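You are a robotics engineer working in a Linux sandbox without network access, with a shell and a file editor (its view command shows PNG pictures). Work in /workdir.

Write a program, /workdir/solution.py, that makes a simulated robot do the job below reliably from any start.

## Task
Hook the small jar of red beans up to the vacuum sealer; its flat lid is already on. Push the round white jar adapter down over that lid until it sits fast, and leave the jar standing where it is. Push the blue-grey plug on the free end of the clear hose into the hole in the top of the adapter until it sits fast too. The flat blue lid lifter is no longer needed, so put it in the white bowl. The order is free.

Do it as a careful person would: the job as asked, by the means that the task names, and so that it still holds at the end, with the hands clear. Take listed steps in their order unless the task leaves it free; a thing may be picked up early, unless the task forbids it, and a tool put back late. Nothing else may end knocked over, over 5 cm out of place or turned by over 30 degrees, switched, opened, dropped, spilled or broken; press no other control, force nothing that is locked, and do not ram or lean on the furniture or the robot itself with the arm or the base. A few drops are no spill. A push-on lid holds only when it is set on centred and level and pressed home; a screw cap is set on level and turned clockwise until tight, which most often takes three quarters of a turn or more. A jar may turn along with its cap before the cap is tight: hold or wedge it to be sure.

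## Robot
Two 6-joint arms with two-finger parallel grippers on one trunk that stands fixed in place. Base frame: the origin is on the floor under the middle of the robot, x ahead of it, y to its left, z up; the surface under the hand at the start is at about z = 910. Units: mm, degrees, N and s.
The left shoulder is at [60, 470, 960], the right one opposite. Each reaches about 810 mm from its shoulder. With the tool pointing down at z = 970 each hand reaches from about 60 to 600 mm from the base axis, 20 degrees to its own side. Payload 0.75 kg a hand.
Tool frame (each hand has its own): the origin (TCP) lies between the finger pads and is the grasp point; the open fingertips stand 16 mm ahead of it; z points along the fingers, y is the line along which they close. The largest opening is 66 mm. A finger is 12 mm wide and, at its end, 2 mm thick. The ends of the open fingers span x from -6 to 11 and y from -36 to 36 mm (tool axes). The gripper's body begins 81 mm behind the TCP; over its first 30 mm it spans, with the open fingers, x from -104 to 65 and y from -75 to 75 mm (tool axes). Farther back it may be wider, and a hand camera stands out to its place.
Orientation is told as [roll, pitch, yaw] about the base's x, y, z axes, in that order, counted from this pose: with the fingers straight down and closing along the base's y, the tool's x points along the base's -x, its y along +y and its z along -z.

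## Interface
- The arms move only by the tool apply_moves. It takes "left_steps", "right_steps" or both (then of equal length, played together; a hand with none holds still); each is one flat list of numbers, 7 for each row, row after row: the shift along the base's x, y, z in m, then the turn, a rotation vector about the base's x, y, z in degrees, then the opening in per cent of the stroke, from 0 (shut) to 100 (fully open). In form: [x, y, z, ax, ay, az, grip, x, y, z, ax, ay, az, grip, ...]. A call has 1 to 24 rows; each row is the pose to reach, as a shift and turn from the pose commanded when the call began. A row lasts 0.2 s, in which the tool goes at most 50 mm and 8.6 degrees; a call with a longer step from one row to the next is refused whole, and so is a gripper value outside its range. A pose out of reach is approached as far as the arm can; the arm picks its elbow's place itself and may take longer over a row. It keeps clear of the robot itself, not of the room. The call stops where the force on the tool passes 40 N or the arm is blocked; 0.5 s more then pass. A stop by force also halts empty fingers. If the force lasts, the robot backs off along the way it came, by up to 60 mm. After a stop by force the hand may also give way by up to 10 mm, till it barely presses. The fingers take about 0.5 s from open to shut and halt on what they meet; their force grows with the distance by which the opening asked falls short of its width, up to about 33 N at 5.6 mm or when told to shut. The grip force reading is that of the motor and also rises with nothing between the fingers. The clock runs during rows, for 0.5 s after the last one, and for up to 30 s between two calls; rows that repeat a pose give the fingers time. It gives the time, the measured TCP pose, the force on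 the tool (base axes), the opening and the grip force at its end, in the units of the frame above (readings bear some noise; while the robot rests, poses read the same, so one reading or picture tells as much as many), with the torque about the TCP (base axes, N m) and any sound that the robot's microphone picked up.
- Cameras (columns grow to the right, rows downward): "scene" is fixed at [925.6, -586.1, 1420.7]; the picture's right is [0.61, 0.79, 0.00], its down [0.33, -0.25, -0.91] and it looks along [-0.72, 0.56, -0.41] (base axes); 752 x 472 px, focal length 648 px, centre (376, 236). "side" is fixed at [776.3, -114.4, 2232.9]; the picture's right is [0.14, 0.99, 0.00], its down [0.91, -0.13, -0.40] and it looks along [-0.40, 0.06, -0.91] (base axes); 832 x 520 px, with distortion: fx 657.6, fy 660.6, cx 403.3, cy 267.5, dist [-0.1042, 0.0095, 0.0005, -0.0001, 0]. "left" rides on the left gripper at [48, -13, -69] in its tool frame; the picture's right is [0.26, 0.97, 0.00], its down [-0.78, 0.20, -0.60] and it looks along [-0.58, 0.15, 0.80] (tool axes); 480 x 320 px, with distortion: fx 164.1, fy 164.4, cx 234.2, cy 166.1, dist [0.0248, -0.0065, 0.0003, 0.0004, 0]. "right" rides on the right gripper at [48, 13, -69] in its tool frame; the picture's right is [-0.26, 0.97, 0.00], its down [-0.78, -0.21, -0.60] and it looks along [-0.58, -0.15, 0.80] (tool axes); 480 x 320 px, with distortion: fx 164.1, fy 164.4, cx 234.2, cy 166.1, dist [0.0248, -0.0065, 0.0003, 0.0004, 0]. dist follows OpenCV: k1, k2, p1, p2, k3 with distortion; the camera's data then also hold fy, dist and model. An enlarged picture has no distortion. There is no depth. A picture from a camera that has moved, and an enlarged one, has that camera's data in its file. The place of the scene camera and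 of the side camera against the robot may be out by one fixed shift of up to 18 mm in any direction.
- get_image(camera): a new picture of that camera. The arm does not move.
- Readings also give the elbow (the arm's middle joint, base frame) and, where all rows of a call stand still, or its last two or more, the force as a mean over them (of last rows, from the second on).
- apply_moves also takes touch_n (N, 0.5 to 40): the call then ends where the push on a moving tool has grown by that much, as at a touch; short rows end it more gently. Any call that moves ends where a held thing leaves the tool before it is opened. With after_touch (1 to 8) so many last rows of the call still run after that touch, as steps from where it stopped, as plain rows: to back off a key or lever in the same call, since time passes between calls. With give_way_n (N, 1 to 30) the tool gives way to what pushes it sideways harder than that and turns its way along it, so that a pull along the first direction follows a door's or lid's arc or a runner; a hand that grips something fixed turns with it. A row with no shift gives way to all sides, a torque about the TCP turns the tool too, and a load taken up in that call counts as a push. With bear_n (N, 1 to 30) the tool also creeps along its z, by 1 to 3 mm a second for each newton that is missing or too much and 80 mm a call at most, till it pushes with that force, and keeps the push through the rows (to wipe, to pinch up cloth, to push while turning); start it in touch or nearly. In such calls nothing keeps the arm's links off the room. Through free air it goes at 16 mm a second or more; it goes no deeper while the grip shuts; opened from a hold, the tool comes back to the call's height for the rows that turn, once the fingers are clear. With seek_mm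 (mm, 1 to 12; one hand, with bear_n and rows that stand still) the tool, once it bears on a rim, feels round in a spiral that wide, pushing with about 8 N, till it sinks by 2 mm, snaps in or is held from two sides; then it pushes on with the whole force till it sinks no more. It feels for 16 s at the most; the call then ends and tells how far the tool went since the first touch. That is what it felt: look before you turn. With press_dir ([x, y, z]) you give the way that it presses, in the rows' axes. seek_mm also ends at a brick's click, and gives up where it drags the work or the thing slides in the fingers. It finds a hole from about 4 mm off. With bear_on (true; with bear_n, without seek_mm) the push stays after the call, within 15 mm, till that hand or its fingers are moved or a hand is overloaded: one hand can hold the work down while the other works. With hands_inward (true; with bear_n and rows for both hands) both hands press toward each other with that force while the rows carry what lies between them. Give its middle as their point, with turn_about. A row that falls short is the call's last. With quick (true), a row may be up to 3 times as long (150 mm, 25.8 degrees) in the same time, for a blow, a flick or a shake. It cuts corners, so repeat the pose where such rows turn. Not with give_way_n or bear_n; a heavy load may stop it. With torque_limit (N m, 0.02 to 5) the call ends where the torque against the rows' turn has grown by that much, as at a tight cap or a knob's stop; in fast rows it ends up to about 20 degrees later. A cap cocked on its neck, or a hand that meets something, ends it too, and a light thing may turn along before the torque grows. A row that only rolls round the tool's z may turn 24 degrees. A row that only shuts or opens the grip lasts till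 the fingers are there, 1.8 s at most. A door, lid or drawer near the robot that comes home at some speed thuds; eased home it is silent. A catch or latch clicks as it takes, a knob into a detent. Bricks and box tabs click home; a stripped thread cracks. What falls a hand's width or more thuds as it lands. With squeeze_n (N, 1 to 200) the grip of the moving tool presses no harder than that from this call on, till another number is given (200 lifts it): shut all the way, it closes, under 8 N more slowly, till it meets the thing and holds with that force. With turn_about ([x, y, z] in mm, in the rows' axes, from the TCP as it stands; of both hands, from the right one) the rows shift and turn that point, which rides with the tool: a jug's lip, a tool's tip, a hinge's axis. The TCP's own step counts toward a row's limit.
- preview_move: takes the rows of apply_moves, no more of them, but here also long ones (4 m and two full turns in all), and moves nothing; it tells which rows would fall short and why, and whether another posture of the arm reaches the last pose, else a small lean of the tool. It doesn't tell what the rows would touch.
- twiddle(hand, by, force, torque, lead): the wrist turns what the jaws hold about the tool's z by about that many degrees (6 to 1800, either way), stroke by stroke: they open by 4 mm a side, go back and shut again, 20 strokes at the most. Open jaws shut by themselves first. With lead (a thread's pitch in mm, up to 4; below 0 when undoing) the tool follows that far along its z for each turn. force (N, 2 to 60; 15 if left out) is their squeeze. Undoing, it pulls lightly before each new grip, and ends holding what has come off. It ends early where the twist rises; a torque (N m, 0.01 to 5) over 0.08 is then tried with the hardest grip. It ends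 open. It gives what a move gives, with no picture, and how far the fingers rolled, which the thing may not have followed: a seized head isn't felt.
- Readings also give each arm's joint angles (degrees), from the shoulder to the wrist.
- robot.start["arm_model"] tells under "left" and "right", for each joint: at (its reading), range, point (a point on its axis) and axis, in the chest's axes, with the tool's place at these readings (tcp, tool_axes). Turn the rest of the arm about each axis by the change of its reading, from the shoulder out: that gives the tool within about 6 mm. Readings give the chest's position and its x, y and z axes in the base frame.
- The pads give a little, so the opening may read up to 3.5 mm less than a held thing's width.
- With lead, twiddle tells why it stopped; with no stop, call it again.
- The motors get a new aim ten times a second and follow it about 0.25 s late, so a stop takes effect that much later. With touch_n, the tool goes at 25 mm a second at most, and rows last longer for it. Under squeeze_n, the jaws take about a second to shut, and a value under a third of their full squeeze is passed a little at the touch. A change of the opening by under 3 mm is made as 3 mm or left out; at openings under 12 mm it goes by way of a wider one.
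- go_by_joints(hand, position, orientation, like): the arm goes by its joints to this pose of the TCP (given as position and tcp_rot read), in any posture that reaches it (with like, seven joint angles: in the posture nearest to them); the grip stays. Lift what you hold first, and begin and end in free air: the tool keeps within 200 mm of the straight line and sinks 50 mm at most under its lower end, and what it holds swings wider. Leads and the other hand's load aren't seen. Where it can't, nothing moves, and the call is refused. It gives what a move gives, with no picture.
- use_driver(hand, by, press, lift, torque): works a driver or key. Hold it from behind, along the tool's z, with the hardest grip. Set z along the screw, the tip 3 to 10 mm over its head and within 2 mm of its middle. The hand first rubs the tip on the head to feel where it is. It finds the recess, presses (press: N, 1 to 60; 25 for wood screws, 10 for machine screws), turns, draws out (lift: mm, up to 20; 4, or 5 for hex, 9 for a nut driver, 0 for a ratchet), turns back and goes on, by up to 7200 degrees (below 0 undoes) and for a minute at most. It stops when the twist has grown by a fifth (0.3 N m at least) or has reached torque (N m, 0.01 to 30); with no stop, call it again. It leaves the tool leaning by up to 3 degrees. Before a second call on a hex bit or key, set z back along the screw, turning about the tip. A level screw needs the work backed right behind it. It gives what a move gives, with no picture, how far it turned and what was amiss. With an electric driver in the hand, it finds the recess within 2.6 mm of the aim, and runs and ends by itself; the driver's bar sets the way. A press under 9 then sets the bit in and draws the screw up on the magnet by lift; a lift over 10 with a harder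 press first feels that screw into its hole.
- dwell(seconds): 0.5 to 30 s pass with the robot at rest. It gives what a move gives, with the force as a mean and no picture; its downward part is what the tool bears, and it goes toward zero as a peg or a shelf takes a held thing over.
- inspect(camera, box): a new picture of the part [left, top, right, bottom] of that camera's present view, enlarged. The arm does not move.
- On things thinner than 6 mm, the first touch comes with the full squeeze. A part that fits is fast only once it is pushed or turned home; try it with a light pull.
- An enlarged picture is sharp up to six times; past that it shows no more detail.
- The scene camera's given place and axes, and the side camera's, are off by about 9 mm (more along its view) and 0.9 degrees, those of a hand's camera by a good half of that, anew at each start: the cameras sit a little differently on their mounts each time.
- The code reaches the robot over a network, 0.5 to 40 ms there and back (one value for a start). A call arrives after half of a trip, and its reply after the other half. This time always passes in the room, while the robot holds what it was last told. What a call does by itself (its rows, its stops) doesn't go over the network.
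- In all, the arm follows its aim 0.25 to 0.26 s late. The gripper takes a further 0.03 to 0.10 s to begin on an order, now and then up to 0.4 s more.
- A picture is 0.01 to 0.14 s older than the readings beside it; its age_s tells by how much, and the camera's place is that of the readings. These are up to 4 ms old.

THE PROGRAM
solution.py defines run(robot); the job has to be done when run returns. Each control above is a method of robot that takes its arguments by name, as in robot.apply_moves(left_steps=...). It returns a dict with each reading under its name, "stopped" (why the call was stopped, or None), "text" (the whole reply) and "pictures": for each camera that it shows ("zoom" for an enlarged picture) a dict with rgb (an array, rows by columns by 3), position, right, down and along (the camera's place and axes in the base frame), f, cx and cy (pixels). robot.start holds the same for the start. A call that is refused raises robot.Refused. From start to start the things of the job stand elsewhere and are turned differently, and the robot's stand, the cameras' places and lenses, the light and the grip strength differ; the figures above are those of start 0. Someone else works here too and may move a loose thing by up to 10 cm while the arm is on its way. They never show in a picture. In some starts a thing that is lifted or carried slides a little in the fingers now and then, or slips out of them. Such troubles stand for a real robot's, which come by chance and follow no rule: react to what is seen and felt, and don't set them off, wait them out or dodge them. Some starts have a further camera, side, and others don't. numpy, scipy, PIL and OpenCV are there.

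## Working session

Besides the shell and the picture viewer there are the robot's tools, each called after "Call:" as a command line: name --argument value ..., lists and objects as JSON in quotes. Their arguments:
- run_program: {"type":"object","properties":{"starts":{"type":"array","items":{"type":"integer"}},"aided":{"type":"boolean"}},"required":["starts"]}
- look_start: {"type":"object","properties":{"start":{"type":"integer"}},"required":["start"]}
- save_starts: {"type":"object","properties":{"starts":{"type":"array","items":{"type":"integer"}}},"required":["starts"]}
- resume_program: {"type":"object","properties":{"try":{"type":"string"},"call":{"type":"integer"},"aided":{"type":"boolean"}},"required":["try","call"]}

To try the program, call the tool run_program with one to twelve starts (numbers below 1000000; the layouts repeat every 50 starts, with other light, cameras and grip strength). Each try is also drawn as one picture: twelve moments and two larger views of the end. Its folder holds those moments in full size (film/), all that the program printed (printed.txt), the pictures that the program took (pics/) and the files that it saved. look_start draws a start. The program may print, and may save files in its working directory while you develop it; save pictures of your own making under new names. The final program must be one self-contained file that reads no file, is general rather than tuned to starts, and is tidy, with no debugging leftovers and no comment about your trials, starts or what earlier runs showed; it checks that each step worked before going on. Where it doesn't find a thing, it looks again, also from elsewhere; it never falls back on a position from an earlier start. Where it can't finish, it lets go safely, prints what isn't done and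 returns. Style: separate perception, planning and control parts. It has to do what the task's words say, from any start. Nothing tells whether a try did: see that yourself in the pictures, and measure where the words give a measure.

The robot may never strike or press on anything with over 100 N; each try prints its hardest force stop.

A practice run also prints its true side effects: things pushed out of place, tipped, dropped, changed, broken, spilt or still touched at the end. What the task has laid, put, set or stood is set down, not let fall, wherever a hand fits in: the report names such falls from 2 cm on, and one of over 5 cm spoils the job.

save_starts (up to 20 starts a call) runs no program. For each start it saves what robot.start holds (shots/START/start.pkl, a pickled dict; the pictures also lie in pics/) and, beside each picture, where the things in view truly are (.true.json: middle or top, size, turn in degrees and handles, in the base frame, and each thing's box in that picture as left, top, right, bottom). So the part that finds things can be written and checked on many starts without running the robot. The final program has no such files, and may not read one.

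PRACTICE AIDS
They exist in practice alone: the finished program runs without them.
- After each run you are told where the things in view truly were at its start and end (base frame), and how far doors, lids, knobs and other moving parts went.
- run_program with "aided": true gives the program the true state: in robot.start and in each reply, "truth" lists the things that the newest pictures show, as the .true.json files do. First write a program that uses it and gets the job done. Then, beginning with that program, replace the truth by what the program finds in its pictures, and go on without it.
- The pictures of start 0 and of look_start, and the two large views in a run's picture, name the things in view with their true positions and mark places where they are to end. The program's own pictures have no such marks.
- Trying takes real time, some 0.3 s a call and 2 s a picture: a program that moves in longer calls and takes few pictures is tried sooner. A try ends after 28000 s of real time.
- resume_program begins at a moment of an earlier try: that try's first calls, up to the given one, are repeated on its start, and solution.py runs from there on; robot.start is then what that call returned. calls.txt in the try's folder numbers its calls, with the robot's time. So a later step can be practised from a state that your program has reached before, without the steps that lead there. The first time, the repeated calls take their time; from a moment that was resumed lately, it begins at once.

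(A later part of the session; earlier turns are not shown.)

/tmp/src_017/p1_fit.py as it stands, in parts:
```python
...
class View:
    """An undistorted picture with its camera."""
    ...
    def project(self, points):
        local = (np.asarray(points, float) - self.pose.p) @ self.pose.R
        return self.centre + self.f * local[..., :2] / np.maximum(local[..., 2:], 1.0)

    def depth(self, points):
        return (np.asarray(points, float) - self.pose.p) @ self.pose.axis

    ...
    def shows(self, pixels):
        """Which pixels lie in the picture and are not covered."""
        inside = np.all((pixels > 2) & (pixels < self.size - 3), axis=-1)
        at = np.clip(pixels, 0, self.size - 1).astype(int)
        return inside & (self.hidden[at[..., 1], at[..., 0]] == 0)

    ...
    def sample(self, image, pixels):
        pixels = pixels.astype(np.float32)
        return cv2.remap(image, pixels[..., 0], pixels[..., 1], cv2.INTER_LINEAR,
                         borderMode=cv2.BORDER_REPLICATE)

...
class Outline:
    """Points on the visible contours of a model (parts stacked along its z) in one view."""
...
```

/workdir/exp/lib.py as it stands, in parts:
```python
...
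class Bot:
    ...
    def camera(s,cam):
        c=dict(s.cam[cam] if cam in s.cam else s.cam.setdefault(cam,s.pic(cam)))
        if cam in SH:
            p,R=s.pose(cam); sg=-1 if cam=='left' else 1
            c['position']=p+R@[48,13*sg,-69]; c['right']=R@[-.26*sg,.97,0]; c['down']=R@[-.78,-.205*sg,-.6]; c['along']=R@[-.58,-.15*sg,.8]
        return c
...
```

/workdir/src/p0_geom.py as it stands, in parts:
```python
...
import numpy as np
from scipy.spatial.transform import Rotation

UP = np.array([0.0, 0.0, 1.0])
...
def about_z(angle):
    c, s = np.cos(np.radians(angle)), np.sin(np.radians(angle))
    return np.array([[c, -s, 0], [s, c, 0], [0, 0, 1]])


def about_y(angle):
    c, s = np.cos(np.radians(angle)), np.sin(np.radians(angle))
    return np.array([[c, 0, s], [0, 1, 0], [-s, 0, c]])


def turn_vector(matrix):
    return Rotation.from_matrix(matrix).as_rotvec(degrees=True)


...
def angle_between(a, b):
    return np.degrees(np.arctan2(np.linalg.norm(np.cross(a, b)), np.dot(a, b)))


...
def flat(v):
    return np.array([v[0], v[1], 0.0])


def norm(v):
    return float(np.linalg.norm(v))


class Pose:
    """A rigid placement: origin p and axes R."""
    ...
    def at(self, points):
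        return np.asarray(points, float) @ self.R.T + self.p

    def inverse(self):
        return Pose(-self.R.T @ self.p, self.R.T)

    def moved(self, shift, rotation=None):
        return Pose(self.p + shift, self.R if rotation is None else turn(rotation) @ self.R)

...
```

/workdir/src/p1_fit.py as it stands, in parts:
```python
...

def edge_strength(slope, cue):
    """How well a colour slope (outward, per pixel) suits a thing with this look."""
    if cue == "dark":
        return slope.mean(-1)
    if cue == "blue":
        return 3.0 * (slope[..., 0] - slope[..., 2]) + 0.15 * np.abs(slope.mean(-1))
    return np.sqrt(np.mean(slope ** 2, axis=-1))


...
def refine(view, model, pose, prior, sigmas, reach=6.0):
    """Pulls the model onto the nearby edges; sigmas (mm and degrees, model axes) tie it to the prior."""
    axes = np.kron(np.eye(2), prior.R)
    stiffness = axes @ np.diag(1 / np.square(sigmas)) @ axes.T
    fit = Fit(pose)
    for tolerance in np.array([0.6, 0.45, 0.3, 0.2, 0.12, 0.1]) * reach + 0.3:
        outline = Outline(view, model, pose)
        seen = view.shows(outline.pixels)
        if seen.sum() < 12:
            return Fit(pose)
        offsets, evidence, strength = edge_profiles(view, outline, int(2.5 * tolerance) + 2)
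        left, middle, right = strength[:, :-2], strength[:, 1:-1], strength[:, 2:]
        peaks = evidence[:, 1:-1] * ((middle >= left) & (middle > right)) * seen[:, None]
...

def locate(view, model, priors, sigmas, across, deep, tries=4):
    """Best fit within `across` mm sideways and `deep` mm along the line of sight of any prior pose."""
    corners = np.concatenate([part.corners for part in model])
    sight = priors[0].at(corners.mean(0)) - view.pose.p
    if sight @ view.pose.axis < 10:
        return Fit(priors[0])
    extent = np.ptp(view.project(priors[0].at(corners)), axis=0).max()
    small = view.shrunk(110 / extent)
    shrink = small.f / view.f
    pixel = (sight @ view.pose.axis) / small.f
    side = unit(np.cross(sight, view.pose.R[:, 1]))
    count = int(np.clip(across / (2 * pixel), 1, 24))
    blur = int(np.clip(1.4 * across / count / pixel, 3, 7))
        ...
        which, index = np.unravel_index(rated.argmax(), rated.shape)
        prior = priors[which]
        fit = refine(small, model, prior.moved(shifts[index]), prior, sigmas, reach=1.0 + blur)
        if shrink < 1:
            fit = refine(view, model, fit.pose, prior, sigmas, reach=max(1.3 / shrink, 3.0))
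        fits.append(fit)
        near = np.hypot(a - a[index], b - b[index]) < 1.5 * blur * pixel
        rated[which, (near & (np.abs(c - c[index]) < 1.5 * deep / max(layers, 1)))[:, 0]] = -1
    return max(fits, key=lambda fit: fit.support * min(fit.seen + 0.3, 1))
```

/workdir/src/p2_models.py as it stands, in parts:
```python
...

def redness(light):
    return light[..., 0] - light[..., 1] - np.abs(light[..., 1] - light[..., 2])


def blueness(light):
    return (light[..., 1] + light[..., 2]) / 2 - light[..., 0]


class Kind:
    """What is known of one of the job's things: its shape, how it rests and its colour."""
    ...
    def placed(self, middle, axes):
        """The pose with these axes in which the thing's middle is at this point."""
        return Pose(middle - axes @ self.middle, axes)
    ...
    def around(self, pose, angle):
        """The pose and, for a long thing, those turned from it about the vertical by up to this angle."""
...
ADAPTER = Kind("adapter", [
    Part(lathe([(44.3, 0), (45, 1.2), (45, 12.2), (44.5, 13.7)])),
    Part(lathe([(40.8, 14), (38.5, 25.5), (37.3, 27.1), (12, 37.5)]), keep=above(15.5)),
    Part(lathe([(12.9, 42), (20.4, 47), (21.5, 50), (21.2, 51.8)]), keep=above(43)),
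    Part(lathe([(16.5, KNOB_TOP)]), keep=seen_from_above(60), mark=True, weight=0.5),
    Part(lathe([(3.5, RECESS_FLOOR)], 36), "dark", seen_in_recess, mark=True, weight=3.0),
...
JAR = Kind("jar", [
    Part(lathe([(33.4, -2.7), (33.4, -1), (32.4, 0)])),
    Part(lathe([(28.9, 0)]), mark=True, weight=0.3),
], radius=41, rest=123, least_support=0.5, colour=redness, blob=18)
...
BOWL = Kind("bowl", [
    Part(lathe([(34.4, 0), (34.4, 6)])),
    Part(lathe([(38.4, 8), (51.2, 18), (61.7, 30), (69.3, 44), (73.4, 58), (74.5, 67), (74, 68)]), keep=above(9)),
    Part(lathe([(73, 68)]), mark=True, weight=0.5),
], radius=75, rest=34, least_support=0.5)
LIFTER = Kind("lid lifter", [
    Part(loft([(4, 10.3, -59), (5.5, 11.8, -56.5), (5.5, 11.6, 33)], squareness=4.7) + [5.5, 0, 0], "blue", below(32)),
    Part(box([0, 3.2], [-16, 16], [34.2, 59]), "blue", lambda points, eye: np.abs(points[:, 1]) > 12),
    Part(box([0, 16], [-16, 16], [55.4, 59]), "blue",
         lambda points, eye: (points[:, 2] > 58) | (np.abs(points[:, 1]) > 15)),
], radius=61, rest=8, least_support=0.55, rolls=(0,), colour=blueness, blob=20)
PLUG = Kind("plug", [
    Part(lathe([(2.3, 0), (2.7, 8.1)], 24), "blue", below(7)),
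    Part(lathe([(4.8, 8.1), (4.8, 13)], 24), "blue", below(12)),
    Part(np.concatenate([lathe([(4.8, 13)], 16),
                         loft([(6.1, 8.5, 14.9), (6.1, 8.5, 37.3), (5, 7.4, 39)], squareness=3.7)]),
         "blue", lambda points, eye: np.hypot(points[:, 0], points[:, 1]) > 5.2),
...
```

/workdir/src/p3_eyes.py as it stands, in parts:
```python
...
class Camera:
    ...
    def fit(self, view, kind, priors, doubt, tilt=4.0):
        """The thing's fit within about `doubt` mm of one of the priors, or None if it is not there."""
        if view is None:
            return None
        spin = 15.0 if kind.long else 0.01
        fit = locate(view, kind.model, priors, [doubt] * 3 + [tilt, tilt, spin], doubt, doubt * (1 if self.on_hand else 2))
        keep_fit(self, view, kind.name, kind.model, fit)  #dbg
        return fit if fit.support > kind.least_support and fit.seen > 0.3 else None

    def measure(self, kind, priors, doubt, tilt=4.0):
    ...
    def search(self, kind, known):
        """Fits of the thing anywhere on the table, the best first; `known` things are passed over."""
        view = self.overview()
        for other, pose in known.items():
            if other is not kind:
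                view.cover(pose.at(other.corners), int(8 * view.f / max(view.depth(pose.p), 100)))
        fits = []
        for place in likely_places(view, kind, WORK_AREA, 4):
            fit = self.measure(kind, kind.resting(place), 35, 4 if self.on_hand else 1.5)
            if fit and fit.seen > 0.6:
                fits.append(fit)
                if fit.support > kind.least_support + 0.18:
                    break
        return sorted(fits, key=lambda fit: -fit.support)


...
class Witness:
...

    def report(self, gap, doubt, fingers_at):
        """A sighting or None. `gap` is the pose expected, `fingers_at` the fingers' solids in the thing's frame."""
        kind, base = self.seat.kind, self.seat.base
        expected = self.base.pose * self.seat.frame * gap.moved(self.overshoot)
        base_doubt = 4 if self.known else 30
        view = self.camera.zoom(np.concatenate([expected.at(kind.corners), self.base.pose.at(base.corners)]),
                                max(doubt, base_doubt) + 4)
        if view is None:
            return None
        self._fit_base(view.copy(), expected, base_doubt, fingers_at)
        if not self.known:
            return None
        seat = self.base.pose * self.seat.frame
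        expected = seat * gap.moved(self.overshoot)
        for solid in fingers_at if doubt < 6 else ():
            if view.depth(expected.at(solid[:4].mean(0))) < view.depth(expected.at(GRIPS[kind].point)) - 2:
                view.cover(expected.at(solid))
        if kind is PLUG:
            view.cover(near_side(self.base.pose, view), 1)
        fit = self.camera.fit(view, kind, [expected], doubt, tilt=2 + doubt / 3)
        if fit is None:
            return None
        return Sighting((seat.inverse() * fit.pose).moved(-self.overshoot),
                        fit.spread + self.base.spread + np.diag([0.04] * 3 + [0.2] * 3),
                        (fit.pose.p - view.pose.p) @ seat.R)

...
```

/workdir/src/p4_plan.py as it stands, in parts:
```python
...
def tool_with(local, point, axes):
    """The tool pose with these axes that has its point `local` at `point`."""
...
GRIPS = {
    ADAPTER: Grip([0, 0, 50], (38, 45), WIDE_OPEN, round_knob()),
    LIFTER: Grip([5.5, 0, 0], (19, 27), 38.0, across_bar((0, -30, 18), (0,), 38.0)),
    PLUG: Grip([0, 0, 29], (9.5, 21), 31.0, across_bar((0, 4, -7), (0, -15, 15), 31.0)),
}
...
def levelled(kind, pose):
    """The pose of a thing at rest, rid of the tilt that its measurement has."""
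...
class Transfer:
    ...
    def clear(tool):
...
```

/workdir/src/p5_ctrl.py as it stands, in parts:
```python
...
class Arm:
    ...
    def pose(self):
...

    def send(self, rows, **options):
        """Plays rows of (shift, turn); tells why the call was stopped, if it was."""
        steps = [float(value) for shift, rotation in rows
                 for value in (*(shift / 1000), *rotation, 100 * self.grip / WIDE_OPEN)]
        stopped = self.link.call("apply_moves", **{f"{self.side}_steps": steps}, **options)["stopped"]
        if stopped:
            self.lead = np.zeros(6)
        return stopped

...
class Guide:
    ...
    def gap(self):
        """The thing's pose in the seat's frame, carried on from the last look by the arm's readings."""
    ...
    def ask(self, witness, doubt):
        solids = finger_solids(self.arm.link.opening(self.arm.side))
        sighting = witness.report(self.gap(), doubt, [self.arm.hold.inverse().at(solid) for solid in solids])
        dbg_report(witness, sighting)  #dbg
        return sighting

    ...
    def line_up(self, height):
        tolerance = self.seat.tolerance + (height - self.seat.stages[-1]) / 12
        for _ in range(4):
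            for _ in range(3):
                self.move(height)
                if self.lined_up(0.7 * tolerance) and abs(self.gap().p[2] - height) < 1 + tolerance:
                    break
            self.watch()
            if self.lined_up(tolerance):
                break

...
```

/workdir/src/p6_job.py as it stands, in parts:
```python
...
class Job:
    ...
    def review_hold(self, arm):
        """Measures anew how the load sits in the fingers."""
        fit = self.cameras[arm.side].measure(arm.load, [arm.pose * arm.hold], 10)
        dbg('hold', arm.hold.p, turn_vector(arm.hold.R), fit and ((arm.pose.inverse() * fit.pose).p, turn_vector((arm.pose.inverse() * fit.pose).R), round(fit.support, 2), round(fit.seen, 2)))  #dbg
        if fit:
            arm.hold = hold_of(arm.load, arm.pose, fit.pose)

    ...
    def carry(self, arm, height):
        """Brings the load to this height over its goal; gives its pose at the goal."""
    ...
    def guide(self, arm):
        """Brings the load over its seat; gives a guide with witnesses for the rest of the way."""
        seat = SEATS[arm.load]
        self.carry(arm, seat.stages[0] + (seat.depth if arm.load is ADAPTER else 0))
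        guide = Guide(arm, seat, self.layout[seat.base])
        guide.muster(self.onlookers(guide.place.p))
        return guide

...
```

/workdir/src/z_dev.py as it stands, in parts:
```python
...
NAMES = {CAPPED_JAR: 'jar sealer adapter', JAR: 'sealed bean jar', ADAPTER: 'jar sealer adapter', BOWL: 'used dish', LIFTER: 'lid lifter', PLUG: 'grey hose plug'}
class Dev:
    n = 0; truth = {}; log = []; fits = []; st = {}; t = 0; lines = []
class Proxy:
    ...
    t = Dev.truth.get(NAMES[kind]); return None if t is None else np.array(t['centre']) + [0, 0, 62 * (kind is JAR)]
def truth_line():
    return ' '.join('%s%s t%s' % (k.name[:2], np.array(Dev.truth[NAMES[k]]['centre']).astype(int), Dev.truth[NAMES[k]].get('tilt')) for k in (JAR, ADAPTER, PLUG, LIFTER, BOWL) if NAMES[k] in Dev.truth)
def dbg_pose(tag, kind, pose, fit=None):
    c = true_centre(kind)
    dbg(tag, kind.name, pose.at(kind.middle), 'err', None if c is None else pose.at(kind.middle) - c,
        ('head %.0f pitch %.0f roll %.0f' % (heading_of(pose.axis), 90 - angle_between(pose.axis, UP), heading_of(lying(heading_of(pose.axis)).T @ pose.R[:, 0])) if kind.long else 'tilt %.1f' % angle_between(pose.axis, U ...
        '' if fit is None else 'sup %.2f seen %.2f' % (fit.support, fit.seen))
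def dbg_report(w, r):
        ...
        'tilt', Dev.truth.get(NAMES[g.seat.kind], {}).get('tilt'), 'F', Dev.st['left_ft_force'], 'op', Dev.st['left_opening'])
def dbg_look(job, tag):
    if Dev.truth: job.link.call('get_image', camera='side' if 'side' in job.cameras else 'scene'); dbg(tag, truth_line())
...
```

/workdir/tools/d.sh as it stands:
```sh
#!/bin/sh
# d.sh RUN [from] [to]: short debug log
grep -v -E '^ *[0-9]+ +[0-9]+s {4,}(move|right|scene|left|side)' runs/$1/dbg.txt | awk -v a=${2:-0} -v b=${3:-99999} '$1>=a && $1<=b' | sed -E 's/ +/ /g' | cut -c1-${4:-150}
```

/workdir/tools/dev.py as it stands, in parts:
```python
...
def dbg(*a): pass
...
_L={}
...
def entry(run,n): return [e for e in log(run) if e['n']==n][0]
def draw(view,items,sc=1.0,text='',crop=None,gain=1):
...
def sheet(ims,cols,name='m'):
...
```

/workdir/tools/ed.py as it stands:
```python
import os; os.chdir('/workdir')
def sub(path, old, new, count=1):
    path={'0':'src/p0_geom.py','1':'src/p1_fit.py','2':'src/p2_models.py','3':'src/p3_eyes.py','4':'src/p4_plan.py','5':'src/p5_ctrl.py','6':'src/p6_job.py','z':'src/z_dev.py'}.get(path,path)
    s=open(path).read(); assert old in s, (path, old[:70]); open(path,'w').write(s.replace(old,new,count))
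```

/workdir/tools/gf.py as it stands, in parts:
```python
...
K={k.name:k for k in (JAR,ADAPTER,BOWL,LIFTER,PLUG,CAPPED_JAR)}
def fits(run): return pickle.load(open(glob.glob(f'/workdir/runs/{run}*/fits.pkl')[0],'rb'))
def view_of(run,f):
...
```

```bash
cd /workdir && python - <<'E'
exec(open('/workdir/tools/ed.py').read())
sub('1','''def locate(view, model, priors, sigmas, across, deep, tries=4):''','''def blue_spill(view, model, pose):
    """The share of a blue thing's outline beyond which the picture goes on just as blue."""
    outline = Outline(view, model, pose)
    step = outline.normals * max(1.5 * view.f / view.depth(pose.p), 3)
    probes = (outline.pixels + np.multiply.outer([-1, 1], step))[:, (outline.cues == "blue") & view.shows(outline.pixels + step)]
    if probes.shape[1] < 12:
        return 0.0
    inside, outside = view.sample(blueness(view.light), probes)
    return np.mean(outside > 0.7 * np.median(inside) + 0.3 * np.median(outside))


def locate(view, model, priors, sigmas, across, deep, tries=4):''')
sub('1','''    return max(fits, key=lambda fit: fit.support * min(fit.seen + 0.3, 1))''','''    return max(fits, key=lambda fit: fit.support * min(fit.seen + 0.3, 1) - blue_spill(view, model, fit.pose))''')
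sub('2','''def redness(light):
    return light[..., 0] - light[..., 1] - np.abs(light[..., 1] - light[..., 2])


def blueness(light):
    return (light[..., 1] + light[..., 2]) / 2 - light[..., 0]


''','')
sub('1','''def edge_strength(slope, cue):''','''def redness(light):
    return light[..., 0] - light[..., 1] - np.abs(light[..., 1] - light[..., 2])


def blueness(light):
    return (light[..., 1] + light[..., 2]) / 2 - light[..., 0]


def edge_strength(slope, cue):''')
E
cat > /tmp/b2.py <<'E'
exec(open('/workdir/tools/gf.py').read().split("if __name__")[0])
import multiprocessing as mp
spill=blue_spill
def job(run):
    global blue_spill
    cv2.setNumThreads(1)
    rng=np.random.default_rng(1); out=[]
    txt=open(f'/workdir/runs/{run}/dbg.txt').read().split('\n')
    ns=[int(l.split()[0]) for l in txt if ' check ' in l or 'standoff 110' in l]
    for f in fits(run):
        if f['n'] not in ns or f['kind'] not in K: continue
        kind=K[f['kind']]; v=view_of(run,f); P=Pose(*f['pose'])
        sig=[30]*3+[8 if kind.long else 4]*2+[15 if kind.long else .01]
        blue_spill=spill
        gold=locate(v,kind.model,kind.around(levelled(kind,P),12),sig,35,35,tries=30)
        res=[]
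        for k in range(2):
            pr=levelled(kind,gold.pose); c=pr.at(kind.middle)+np.clip(rng.normal(size=3)*12,-22,22)
            pr=kind.placed(c,(about_z(rng.normal()*6) if kind.long else np.eye(3))@pr.R)
            r=[]
            for sp,tr in ((0,4),(1,4),(1,8),(1,16)):
                blue_spill=spill if sp else (lambda *a:0)
                fit=locate(v,kind.model,kind.around(pr,12),sig,30,30,tries=tr)
                r.append(norm(fit.pose.at(kind.middle)-gold.pose.at(kind.middle)))
            res.append(r)
        out.append((run,f['n'],kind.name,norm(P.at(kind.middle)-gold.pose.at(kind.middle)),gold.support,spill(v,kind.model,gold.pose),np.array(res)))
    _L.clear()
    return out
runs=[os.path.basename(r) for r in sorted(glob.glob('/workdir/runs/01[89]*'))]
with mp.Pool(2) as p: R=sum(p.map(job,runs,1),[])
for name in K:
    S=[r for r in R if r[2]==name]
    if S: print(name,len(S),'logged off>6:',sum(r[3]>6 for r in S),'fail>6',(np.concatenate([r[6] for r in S])>6).mean(0),'spill max %.2f'%max(r[5] for r in S))
for r in R:
    if r[3]>6 or r[6][:,-1].max()>6: print(r[0],r[1],r[2],'%.1f %.2f %.2f'%r[3:6],r[6].round().tolist())
E
time python /tmp/b2.py
```

```text
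Still running in the background as job /tmp/bash_jobs.1000/12e3eb44a1bc (pid 5115).
```

```bash
cat /tmp/bash_jobs.1000/12e3eb44a1bc/stdout /tmp/bash_jobs.1000/12e3eb44a1bc/stderr | cut -c1-170
```

```text
jar 14 logged off>6: 5 fail>6 [0.32 0.32 0.21 0.21] spill max 0.00
adapter 26 logged off>6: 0 fail>6 [0. 0. 0. 0.] spill max 0.00
bowl 15 logged off>6: 0 fail>6 [0. 0. 0. 0.] spill max 0.00
lid lifter 68 logged off>6: 4 fail>6 [0.12 0.12 0.07 0.01] spill max 0.04
plug 61 logged off>6: 1 fail>6 [0.02 0.   0.   0.  ] spill max 0.04
jar with the adapter 36 logged off>6: 0 fail>6 [0. 0. 0. 0.] spill max 0.00
018_start2 34 jar 31.4 0.80 0.00 [[14.0, 14.0, 14.0, 16.0], [41.0, 41.0, 14.0, 33.0]]
018_start31 252 plug 8.6 0.86 0.03 [[8.0, 0.0, 0.0, 0.0], [9.0, 0.0, 0.0, 0.0]]
018_start43 603 lid lifter 0.1 0.89 0.02 [[0.0, 0.0, 0.0, 0.0], [6.0, 6.0, 6.0, 6.0]]
018_start43 1099 lid lifter 6.2 0.90 0.02 [[0.0, 0.0, 0.0, 0.0], [6.0, 6.0, 6.0, 0.0]]
018_start43 1227 lid lifter 0.0 0.91 0.03 [[6.0, 6.0, 6.0, 6.0], [0.0, 0.0, 0.0, 0.0]]
018_start43 1544 lid lifter 6.2 0.90 0.03 [[0.0, 0.0, 0.0, 0.0], [0.0, 0.0, 0.0, 0.0]]
019_start26 24 jar 25.7 0.79 0.00 [[26.0, 26.0, 9.0, 9.0], [26.0, 26.0, 0.0, 0.0]]
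019_start26 34 lid lifter 41.9 0.83 0.01 [[0.0, 0.0, 0.0, 2.0], [43.0, 11.0, 1.0, 2.0]]
019_start26 37 lid lifter 35.5 0.89 0.01 [[0.0, 0.0, 0.0, 0.0], [0.0, 0.0, 0.0, 0.0]]
019_start26 74 jar 21.2 0.67 0.00 [[21.0, 21.0, 21.0, 21.0], [36.0, 36.0, 36.0, 36.0]]
019_start26 106 jar 11.0 0.78 0.00 [[11.0, 11.0, 0.0, 0.0], [11.0, 11.0, 11.0, 11.0]]
019_start5 22 jar 10.5 0.84 0.00 [[0.0, 0.0, 0.0, 0.0], [0.0, 0.0, 0.0, 0.0]]

real	11m24.865s
user	19m55.327s
sys	0m34.257s
```

```bash
cd /workdir && cat > /tmp/b3.py <<'E'
exec(open('/workdir/tools/gf.py').read().split("if __name__")[0])
D=[]
for r in sorted(glob.glob('/workdir/runs/01[789]*')):
    run=os.path.basename(r)
    ns=[int(l.split()[0]) for l in open(r+'/dbg.txt') if re.search(' check \w+ jar \[',l)] if (re:=__import__('re')) else 0
    for f in fits(run):
        if f['n'] in ns[:2] and f['kind']=='jar':
            v=view_of(run,f); t=entry(run,f['n'])['truth']['sealed bean jar']['centre']
            D.append((run,f['n'],(v.rgb,v.f,v.centre,v.pose.p,v.pose.R,v.hidden),f['pose'],np.array([t[0],t[1],1034.])))
    _L.clear()
pickle.dump(D,open('/tmp/jars.pkl','wb')); print(len(D))
E
python /tmp/b3.py; cat > /tmp/b4.py <<'E'
exec(open('/workdir/tools/dev.py').read())
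D=pickle.load(open('/tmp/jars.pkl','rb')); ims=[]
for run,n,(rgb,f,c,p,R,hid),P,t in D[:15]:
    v=View(rgb,f,c,Pose(p,R)); v.hidden=hid
    fit=locate(v,JAR.model,[Pose(t)],[35]*3+[4,4,.01],35,20,tries=24)
    q=v.project(fit.pose.p); h=52*v.f/v.depth(fit.pose.p); sc=170/h
    ims.append(draw(v,[(JAR.model,fit.pose)],sc,'%s %d %.2f %s'%(run[-6:],n,fit.support,(fit.pose.p-t).round()),crop=np.maximum([q[0]-h,q[1]-h,q[0]+h,q[1]+h],0)))
sheet(ims,5)
E
python /tmp/b4.py
```

```text
14/tmp/b3.py:5: SyntaxWarning: invalid escape sequence '\w'
  ns=[int(l.split()[0]) for l in open(r+'/dbg.txt') if re.search(' check \w+ jar \[',l)] if (re:=__import__('re')) else 0
```

View /workdir/view/m.png

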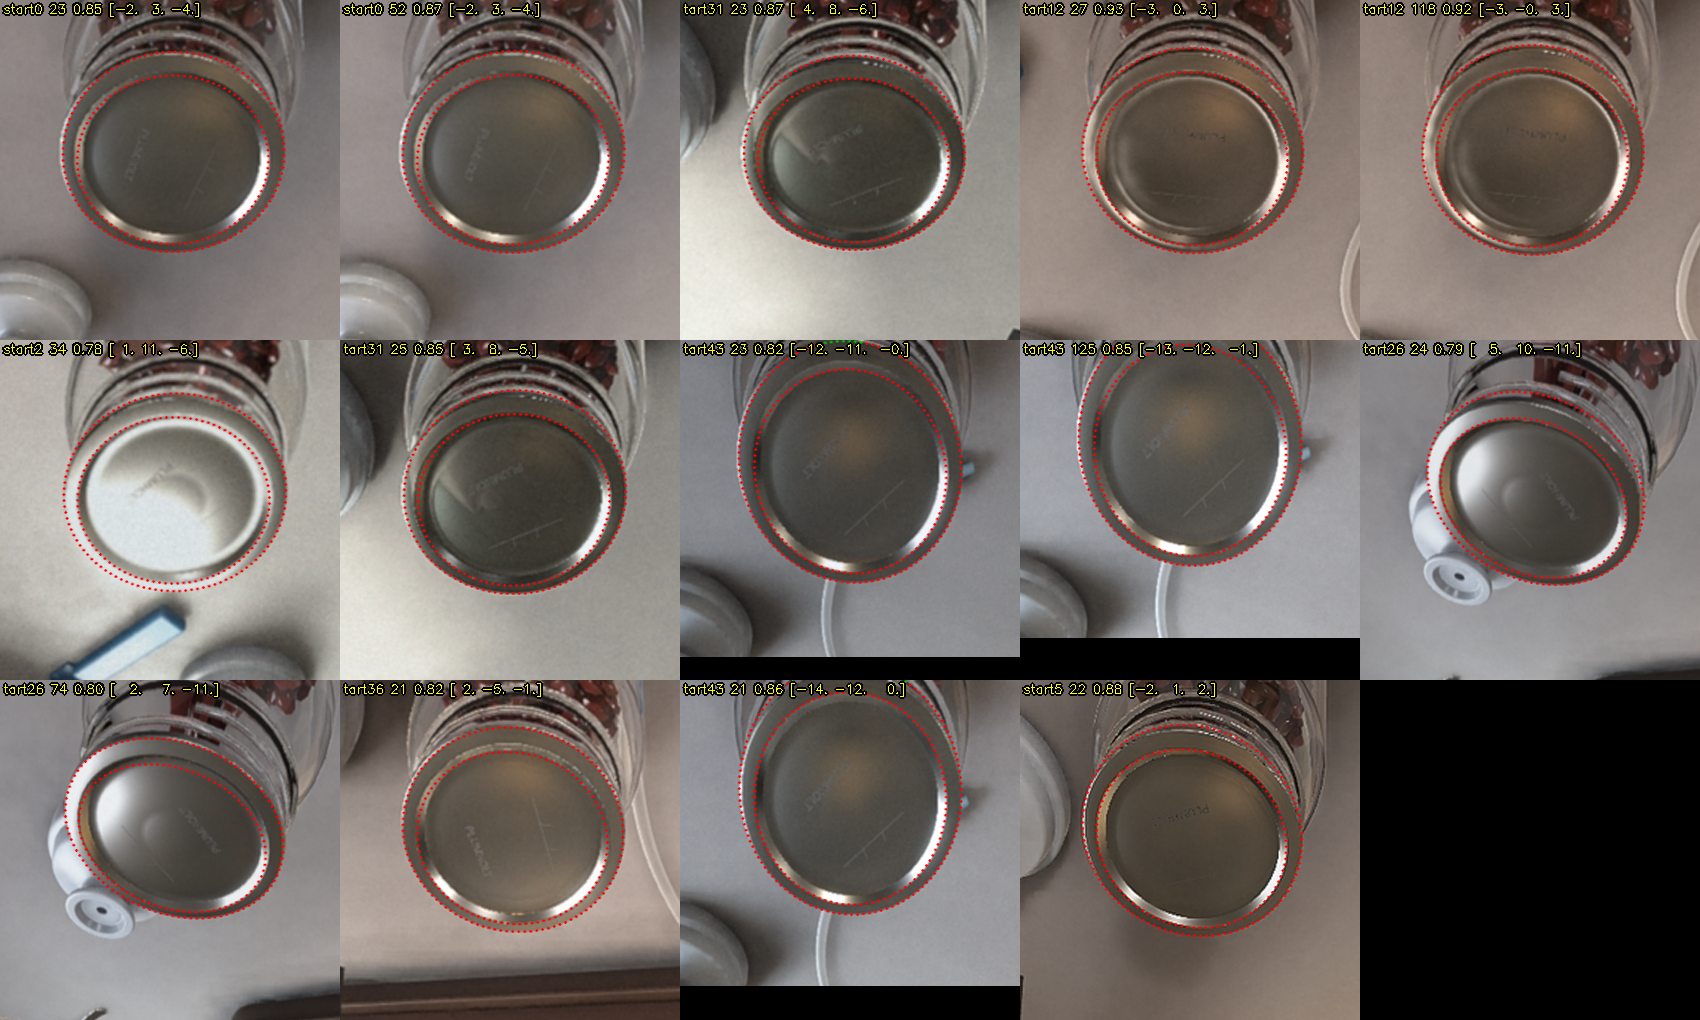

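```bash
cd /workdir && python - <<'E'
exec(open('/workdir/tools/ed.py').read())
sub('1','''    """Pulls the model onto the nearby edges; sigmas (mm and degrees, model axes) tie it to the prior."""
    axes = np.kron(np.eye(2), prior.R)
    stiffness = axes @ np.diag(1 / np.square(sigmas)) @ axes.T
''','''    """Pulls the model onto the nearby edges; sigmas (mm in base axes, degrees in its own) tie it to the prior."""
    axes = block_diag(np.eye(3), prior.R)
    stiffness = axes @ np.diag(1 / np.square(sigmas)) @ axes.T
''')
sub('0','''from scipy.spatial''','''from scipy.linalg import block_diag
from scipy.spatial''')
sub('1','''        fits.append(fit)
        near =''','''        drift = (fit.pose.at(middle) - prior.at(middle)) / sigmas[:3]
        merit = fit.support * min(fit.seen + 0.3, 1) - blue_spill(view, model, fit.pose) - 0.04 * drift @ drift
        fits.append((merit, fit))
        near =''')
sub('1','''    return max(fits, key=lambda fit: fit.support * min(fit.seen + 0.3, 1) - blue_spill(view, model, fit.pose))''','''    return max(fits, key=lambda entry: entry[0])[1]''')
sub('1','''    sight = priors[0].at(corners.mean(0)) - view.pose.p
''','''    middle = corners.mean(0)
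    sight = priors[0].at(middle) - view.pose.p
''')
sub('3','''        fit = locate(view, kind.model, priors, [doubt] * 3 + [tilt, tilt, spin], doubt, doubt * (1 if self.on_hand else 2))
''','''        rise, deep = (min(doubt, 13), min(doubt, 24)) if self.on_hand else (doubt, 2 * doubt)
        fit = locate(view, kind.model, priors, [doubt, doubt, rise, tilt, tilt, spin], doubt, deep,
                     tries=16 if self.on_hand and doubt > 12 else 5)
''')
E
cat > /tmp/b4.py <<'E'
exec(open('/workdir/tools/dev.py').read())
D=pickle.load(open('/tmp/jars.pkl','rb')); rng=np.random.default_rng(0)
for run,n,(rgb,f,c,p,R,hid),P,t in D[:15]:
    v=View(rgb,f,c,Pose(p,R)); v.hidden=hid
    out=[]
    for k in range(4):
        fit=locate(v,JAR.model,[Pose(t+flat(np.clip(rng.normal(size=3)*12,-22,22)))],[35,35,13,4,4,.01],35,24,tries=16)
        out.append('%s %.2f %.0f'%((fit.pose.p-t).round().astype(int),fit.support,angle_between(fit.pose.axis,UP)))
    print(run[-7:],n,' | '.join(out))
E
python /tmp/b4.py
```

```text
_start0 23 [-2  3 -4] 0.86 1 | [-2  3 -4] 0.86 1 | [-2  3 -4] 0.86 1 | [-2  3 -4] 0.85 1
_start0 52 [-2  3 -4] 0.88 1 | [-2  3 -4] 0.87 1 | [-2  3 -4] 0.87 1 | [-2  3 -4] 0.90 1
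start31 23 [ 4  8 -5] 0.84 1 | [ 4  8 -6] 0.87 2 | [ 4  8 -5] 0.81 1 | [ 4  8 -5] 0.81 1
start12 27 [-3  0  3] 0.93 1 | [-3  0  3] 0.93 1 | [-3  0  3] 0.93 1 | [-3  0  3] 0.93 1
start12 118 [-3  0  3] 0.92 1 | [-3  0  3] 0.92 1 | [-3  0  3] 0.92 1 | [-3  0  3] 0.92 1
_start2 34 [  3   9 -12] 0.73 6 | [  1  11 -15] 0.70 7 | [  3   8 -12] 0.69 7 | [  2   9 -16] 0.67 5
start31 25 [ 3  8 -5] 0.85 2 | [ 1  8 -3] 0.81 2 | [ 1  8 -3] 0.80 2 | [ 3  8 -5] 0.85 2
start43 23 [-14 -11   2] 0.84 6 | [-12 -11   0] 0.82 8 | [-14 -11   2] 0.84 6 | [-14 -11   2] 0.84 6
start43 125 [-14 -12   1] 0.85 7 | [-13 -12  -1] 0.85 8 | [-13 -12  -1] 0.85 8 | [-13 -12  -1] 0.85 8
start26 24 [  6   9 -11] 0.78 6 | [  6   9 -11] 0.78 6 | [  6   9 -11] 0.78 6 | [  5  10 -11] 0.79 6
start26 74 [  0   9 -11] 0.71 4 | [  2   7 -12] 0.77 6 | [  2   7 -12] 0.77 6 | [  7   4 -18] 0.67 4
start36 21 [ 1 -4 -1] 0.89 1 | [ 1 -4 -1] 0.89 1 | [ 0 -4  1] 0.89 1 | [ 1 -4 -1] 0.88 1
start43 21 [-14 -12   0] 0.86 7 | [-14 -12   0] 0.87 7 | [-14 -12   0] 0.86 7 | [-14 -12   0] 0.86 7
_start5 22 [-2  1  1] 0.86 2 | [0 0 0] 0.83 1 | [0 0 0] 0.83 1 | [0 0 0] 0.83 1
```

```bash
cd /workdir && python - <<'E'
exec(open('/workdir/tools/ed.py').read())
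sub('5','''    def send(self, rows, **options):''','''    def load_poses(self, doubt):
        """Where the load should be and, if there is much doubt, how it may have swung between the pads."""
        point = GRIPS[self.load].point
        angles = (0, -12, 12, -24, 24, -38, 38) if doubt > 9 else (0,)
        return [self.pose * tool_with(point, self.hold.at(point), about_y(angle) @ self.hold.R) for angle in angles]

    def send(self, rows, **options):''')
sub('5','''        sighting = witness.report(self.gap(), doubt, [self.arm.hold.inverse().at(solid) for solid in solids])''','''        gaps = [self.place.inverse() * pose for pose in self.arm.load_poses(doubt)]
        sighting = witness.report(gaps, doubt, [self.arm.hold.inverse().at(solid) for solid in solids])''')
sub('3','''    def report(self, gap, doubt, fingers_at):
        """A sighting or None. `gap` is the pose expected, `fingers_at` the fingers' solids in the thing's frame."""
        kind, base = self.seat.kind, self.seat.base
        expected = self.base.pose * self.seat.frame * gap.moved(self.overshoot)
''','''    def report(self, gaps, doubt, fingers_at):
        """A sighting or None. `gaps` are the poses expected, `fingers_at` the fingers' solids in the thing's frame."""
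        kind, base = self.seat.kind, self.seat.base
        gaps = [gap.moved(self.overshoot) for gap in gaps]
        expected = self.base.pose * self.seat.frame * gaps[0]
''')
sub('3','''        expected = seat * gap.moved(self.overshoot)
''','''        expected = seat * gaps[0]
''')
sub('3','''        fit = self.camera.fit(view, kind, [expected], doubt, tilt=2 + doubt / 3)''','''        fit = self.camera.fit(view, kind, [seat * gap for gap in gaps], doubt, tilt=2 + doubt / 3)''')
sub('6','''        fit = self.cameras[arm.side].measure(arm.load, [arm.pose * arm.hold], 10)
        dbg('hold', arm.hold.p, turn_vector(arm.hold.R), fit and ((arm.pose.inverse() * fit.pose).p, turn_vector((arm.pose.inverse() * fit.pose).R), round(fit.support, 2), round(fit.seen, 2)))  #dbg
''','''        fit = self.cameras[arm.side].measure(arm.load, arm.load_poses(10), 10)
        dbg_hold(arm, fit)  #dbg
''')
sub('6','''        self.carry(arm, seat.stages[0] + (seat.depth if arm.load is ADAPTER else 0))
''','''        for _ in range(3):
            carried = arm.hold
            self.carry(arm, seat.stages[0] + (seat.depth if arm.load is ADAPTER else 0))
            self.review_hold(arm)
            if angle_between(carried.axis, arm.hold.axis) < 10:
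                break
''')
sub('z','''def dbg_look(''','''def dbg_hold(arm, fit):
    g = GRIPS[arm.load].point; h = fit and arm.pose.inverse() * fit.pose
    dbg('hold', arm.load.name, arm.hold.at(g), fit and 'moved %s turned %s sup %.2f seen %.2f' % (h.at(g) - arm.hold.at(g), turn_vector(h.R @ arm.hold.R.T), fit.support, fit.seen))
def dbg_look(''')
sub('z','''def truth_line():
    return ' '.join('%s%s t%s' % (k.name[:2], np.array(Dev.truth[NAMES[k]]['centre']).astype(int), Dev.truth[NAMES[k]].get('tilt')) for k in (JAR, ADAPTER, PLUG, LIFTER, BOWL) if NAMES[k] in Dev.truth)''','''def truth_line():
    out = []
    for k in (JAR, ADAPTER, PLUG, LIFTER, BOWL):
        if NAMES[k] in Dev.truth:
            s = '%s%s t%s' % (k.name[:2], np.array(Dev.truth[NAMES[k]]['centre']).astype(int), Dev.truth[NAMES[k]].get('tilt'))
            if Dev.shown.get(k) != s: out.append(s); Dev.shown[k] = s
    return ' '.join(out)''')
sub('z','''    n = 0; truth = {};''','''    n = 0; shown = {}; truth = {};''')
E
tools/d.sh 019_start36 75 400 170 | grep -v -E 'standoff|miss|width' | sed -E 's/li\[.*//; s/snaps/s/; s/None//'
```

```text
 77 114s GAP [ 4.5 -1.5 60.4] ax [1.3 0.7] true [ 2.4 -1.3 59.7] tilt 2 F [8.9, -10.0, 2.1] op 40.9
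 80 117s GAP [ 0.7 0.1 62.2] ax [ 0. -0.2] true [-1. 0.1 60.7] tilt 0 F [16.6, -14.9, 8.8] op 40.9
 85 122s GAP [-0.8 0.8 29.4] ax [-0.2 0.3] true [-1.9 0.9 26.7] tilt 1 F [-12.9, 12.3, -9.1] op 40.9
 90 126s GAP [-0.4 1.4 6.2] ax [-0.7 0.4] true [-1.7 1.8 3.7] tilt 1 F [-6.4, 7.8, -2.9] op 40.9
 93 128s GAP [-0.6 0.2 6.5] ax [-0.9 0.4] true [-1.6 0.8 3.7] tilt 1 F [-6.3, 6.8, -3.3] op 40.9
103 136s GAP [ 0.5 0. -10.3] ax [-2.2 2.7] true [ 0. 0.8 -13.3] tilt 4 F [6.2, -4.5, 14.7] op 40.7
107 139s GAP [-3.3 -3.6 6.2] ax [-2.4 3. ] true [-3.9 -2.4 3.7] tilt 4 F [1.8, 1.4, -9.3] op 40.3
112 142s GAP [ 0.5 -0.2 5. ] ax [-0.1 0.4] true [0. 0.8 1.7] tilt 1 F [-12.0, 11.9, -6.6] op 40.3
122 150s GAP [ 2. 0.2 -11.1] ax [0.4 0.8] true [ 0.8 0.7 -14.3] tilt 1 F [7.7, -10.7, 16.4] op 40.3
125 155s adapter released ja[499 241 971] t0 ad[ 498 240 1042] t0 pl[442 339 916] t90 
130 161s press look adapter [ 500.2 238. 1040.9] err [ 2.2 -2. -1.1] tilt 0.3 sup 0.85 seen 0.83
134 164s press look adapter [ 499.5 238.2 1040.7] err [ 1.5 -1.8 -1.3] tilt 0.5 sup 0.83 seen 0.90
139 170s bear 4 [ 502.8 237.4 1080.3] [15.2, -7.4, 20.9] s 0  ja[499 241 971] t0 ad[ 498 240 1042] t0 pl[442 339 916] t90 
140 172s ease [ 2.3 -1.1 0. ] [-8.8, 4.9, 3.3]
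141 174s bear 8 [ 502.8 237.5 1080.4] [-1.6, 1.6, 17.6] s 0  ja[499 240 971] t0 ad[ 499 240 1042] t0 pl[442 339 916] t90 
142 176s >> heard: snap
142 176s bear 12 [ 502.6 237.7 1080.4] [10.4, -5.4, 33.4] s 1  ja[499 240 971] t0 ad[ 499 240 1042] t0 pl[442 339 916] t90 
145 180s adapter pressed ja[499 240 971] t0 ad[ 499 240 1044] t0 pl[442 339 916] t90 
147 189s take plug left final False cost 0.4 [ -5. 22. 98. -35. 59. -82.]
165 211s hold [-19.3 0. 0.3] [ 0. 59.7 0. ] (array([-19.1, 0.5, 1.9]), array([-6.3, 59.9, -7.9]), np.float64(0.87), np.float64(0.62))
168 214s lowered ja[499 240 971] t0 ad[ 499 240 1044] t0 pl[387 333 919] t91 
171 218s released ja[499 240 971] t0 ad[ 499 240 1044] t0 pl[393 333 916] t90 
175 227s check left plug [394.4 332.1 914.3] err [ 1.4 -0.9 -1.7] head -70 pitch -3 roll 3 sup 1.00 seen 1.00
175 227s take plug left final True cost 2.4 [ -30. 12. 105. 13. 54. -146.]
193 261s carried plug [ -2. 32. 79. -93. 87. -73.]
197 270s GAP [19.4 17.4 43.2] ax [6.4 1.7] true [17.8 18.4 43.9] tilt 7 F [-0.6, 1.2, 3.6] op 16.9
201 274s GAP [ 0.7 -0.9 34.3] ax [-0.2 -0.4] true [ 1.1 0.1 35.8] tilt 1 F [19.0, -1.0, -1.3] op 16.9
206 278s GAP [ 2. 0.4 13.5] ax [-0.3 -0.1] true [ 2.1 1. 14.8] tilt 1 F [-2.7, -0.3, 3.9] op 16.9
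211 282s GAP [ 0.5 -0.2 14.3] ax [-0.5 0.1] true [ 1.2 -0. 15.8] tilt 1 F [-0.5, 1.3, -7.1] op 16.9
215 285s GAP [ 1.1 -0.2 3.9] ax [ 0.8 -0.7] true [0.7 0.2 4.8] tilt 1 F [0.5, 0.6, 4.7] op 16.9
220 289s GAP [-0.9 0.3 3.3] ax [0.5 0.3] true [-1.2 0.9 3.8] tilt 1 F [-1.4, -1.5, -8.0] op 16.9
225 293s GAP [ 0.8 -0.3 4.3] ax [ 0.5 -0.3] true [0.8 1.1 4.8] tilt 1 F [18.3, -0.6, -2.1] op 16.9
228 295s GAP [-0.4 -0.2 4.4] ax [ 0.6 -0.4] true [-0.2 0.1 4.8] tilt 1 F [18.3, -1.7, -3.6] op 16.9
234 300s GAP [ 0.1 -0.5 -0.3] ax [-0.2 -0.2] true [0.1 0.1 0.8] tilt 0 F [4.6, 1.3, 6.7] op 16.9
235 303s bear 4 [ 482.2 232.9 1074. ] [1.4, 0.6, 9.0] s 1  ja[497 235 971] t0 ad[ 497 235 1044] t0 pl[ 497 235 1084] t0 
236 306s bear 8 [ 482.6 232.9 1073.5] [0.1, 0.6, 12.9] s 1  ja[497 235 971] t0 ad[ 498 235 1045] t0 pl[ 498 235 1083] t1 
237 308s bear 12 [ 483. 232.6 1072.5] [1.4, 1.7, 16.9] s 1  ja[498 235 971] t1 ad[ 498 235 1045] t1 pl[ 498 235 1082] t1 
238 311s bear 16 [ 482.7 232.6 1071.8] [-0.3, 1.8, 21.1] s 1  ja[498 235 971] t1 ad[ 499 235 1045] t1 pl[ 498 235 1081] t2 
239 312s ease [-1.4 1.2 0. ] [3.6, 0.4, 21.9]
240 314s >> heard: snap
240 314s bear 20 [ 481.1 232.5 1067.1] [-2.1, 0.4, 26.5] s 2  ja[497 235 971] t0 ad[ 497 235 1044] t0 pl[ 497 236 1077] t2 
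241 317s bear 2 [ 481.6 232.4 1067.1] [-3.2, -2.7, 8.5] s 2  ja[497 235 971] t0 ad[ 497 235 1044] t0 pl[ 497 236 1077] t0 
244 320s plug released ja[497 235 971] t0 ad[ 497 235 1044] t0 pl[ 497 235 1077] t0 
253 341s END cpu 43
```

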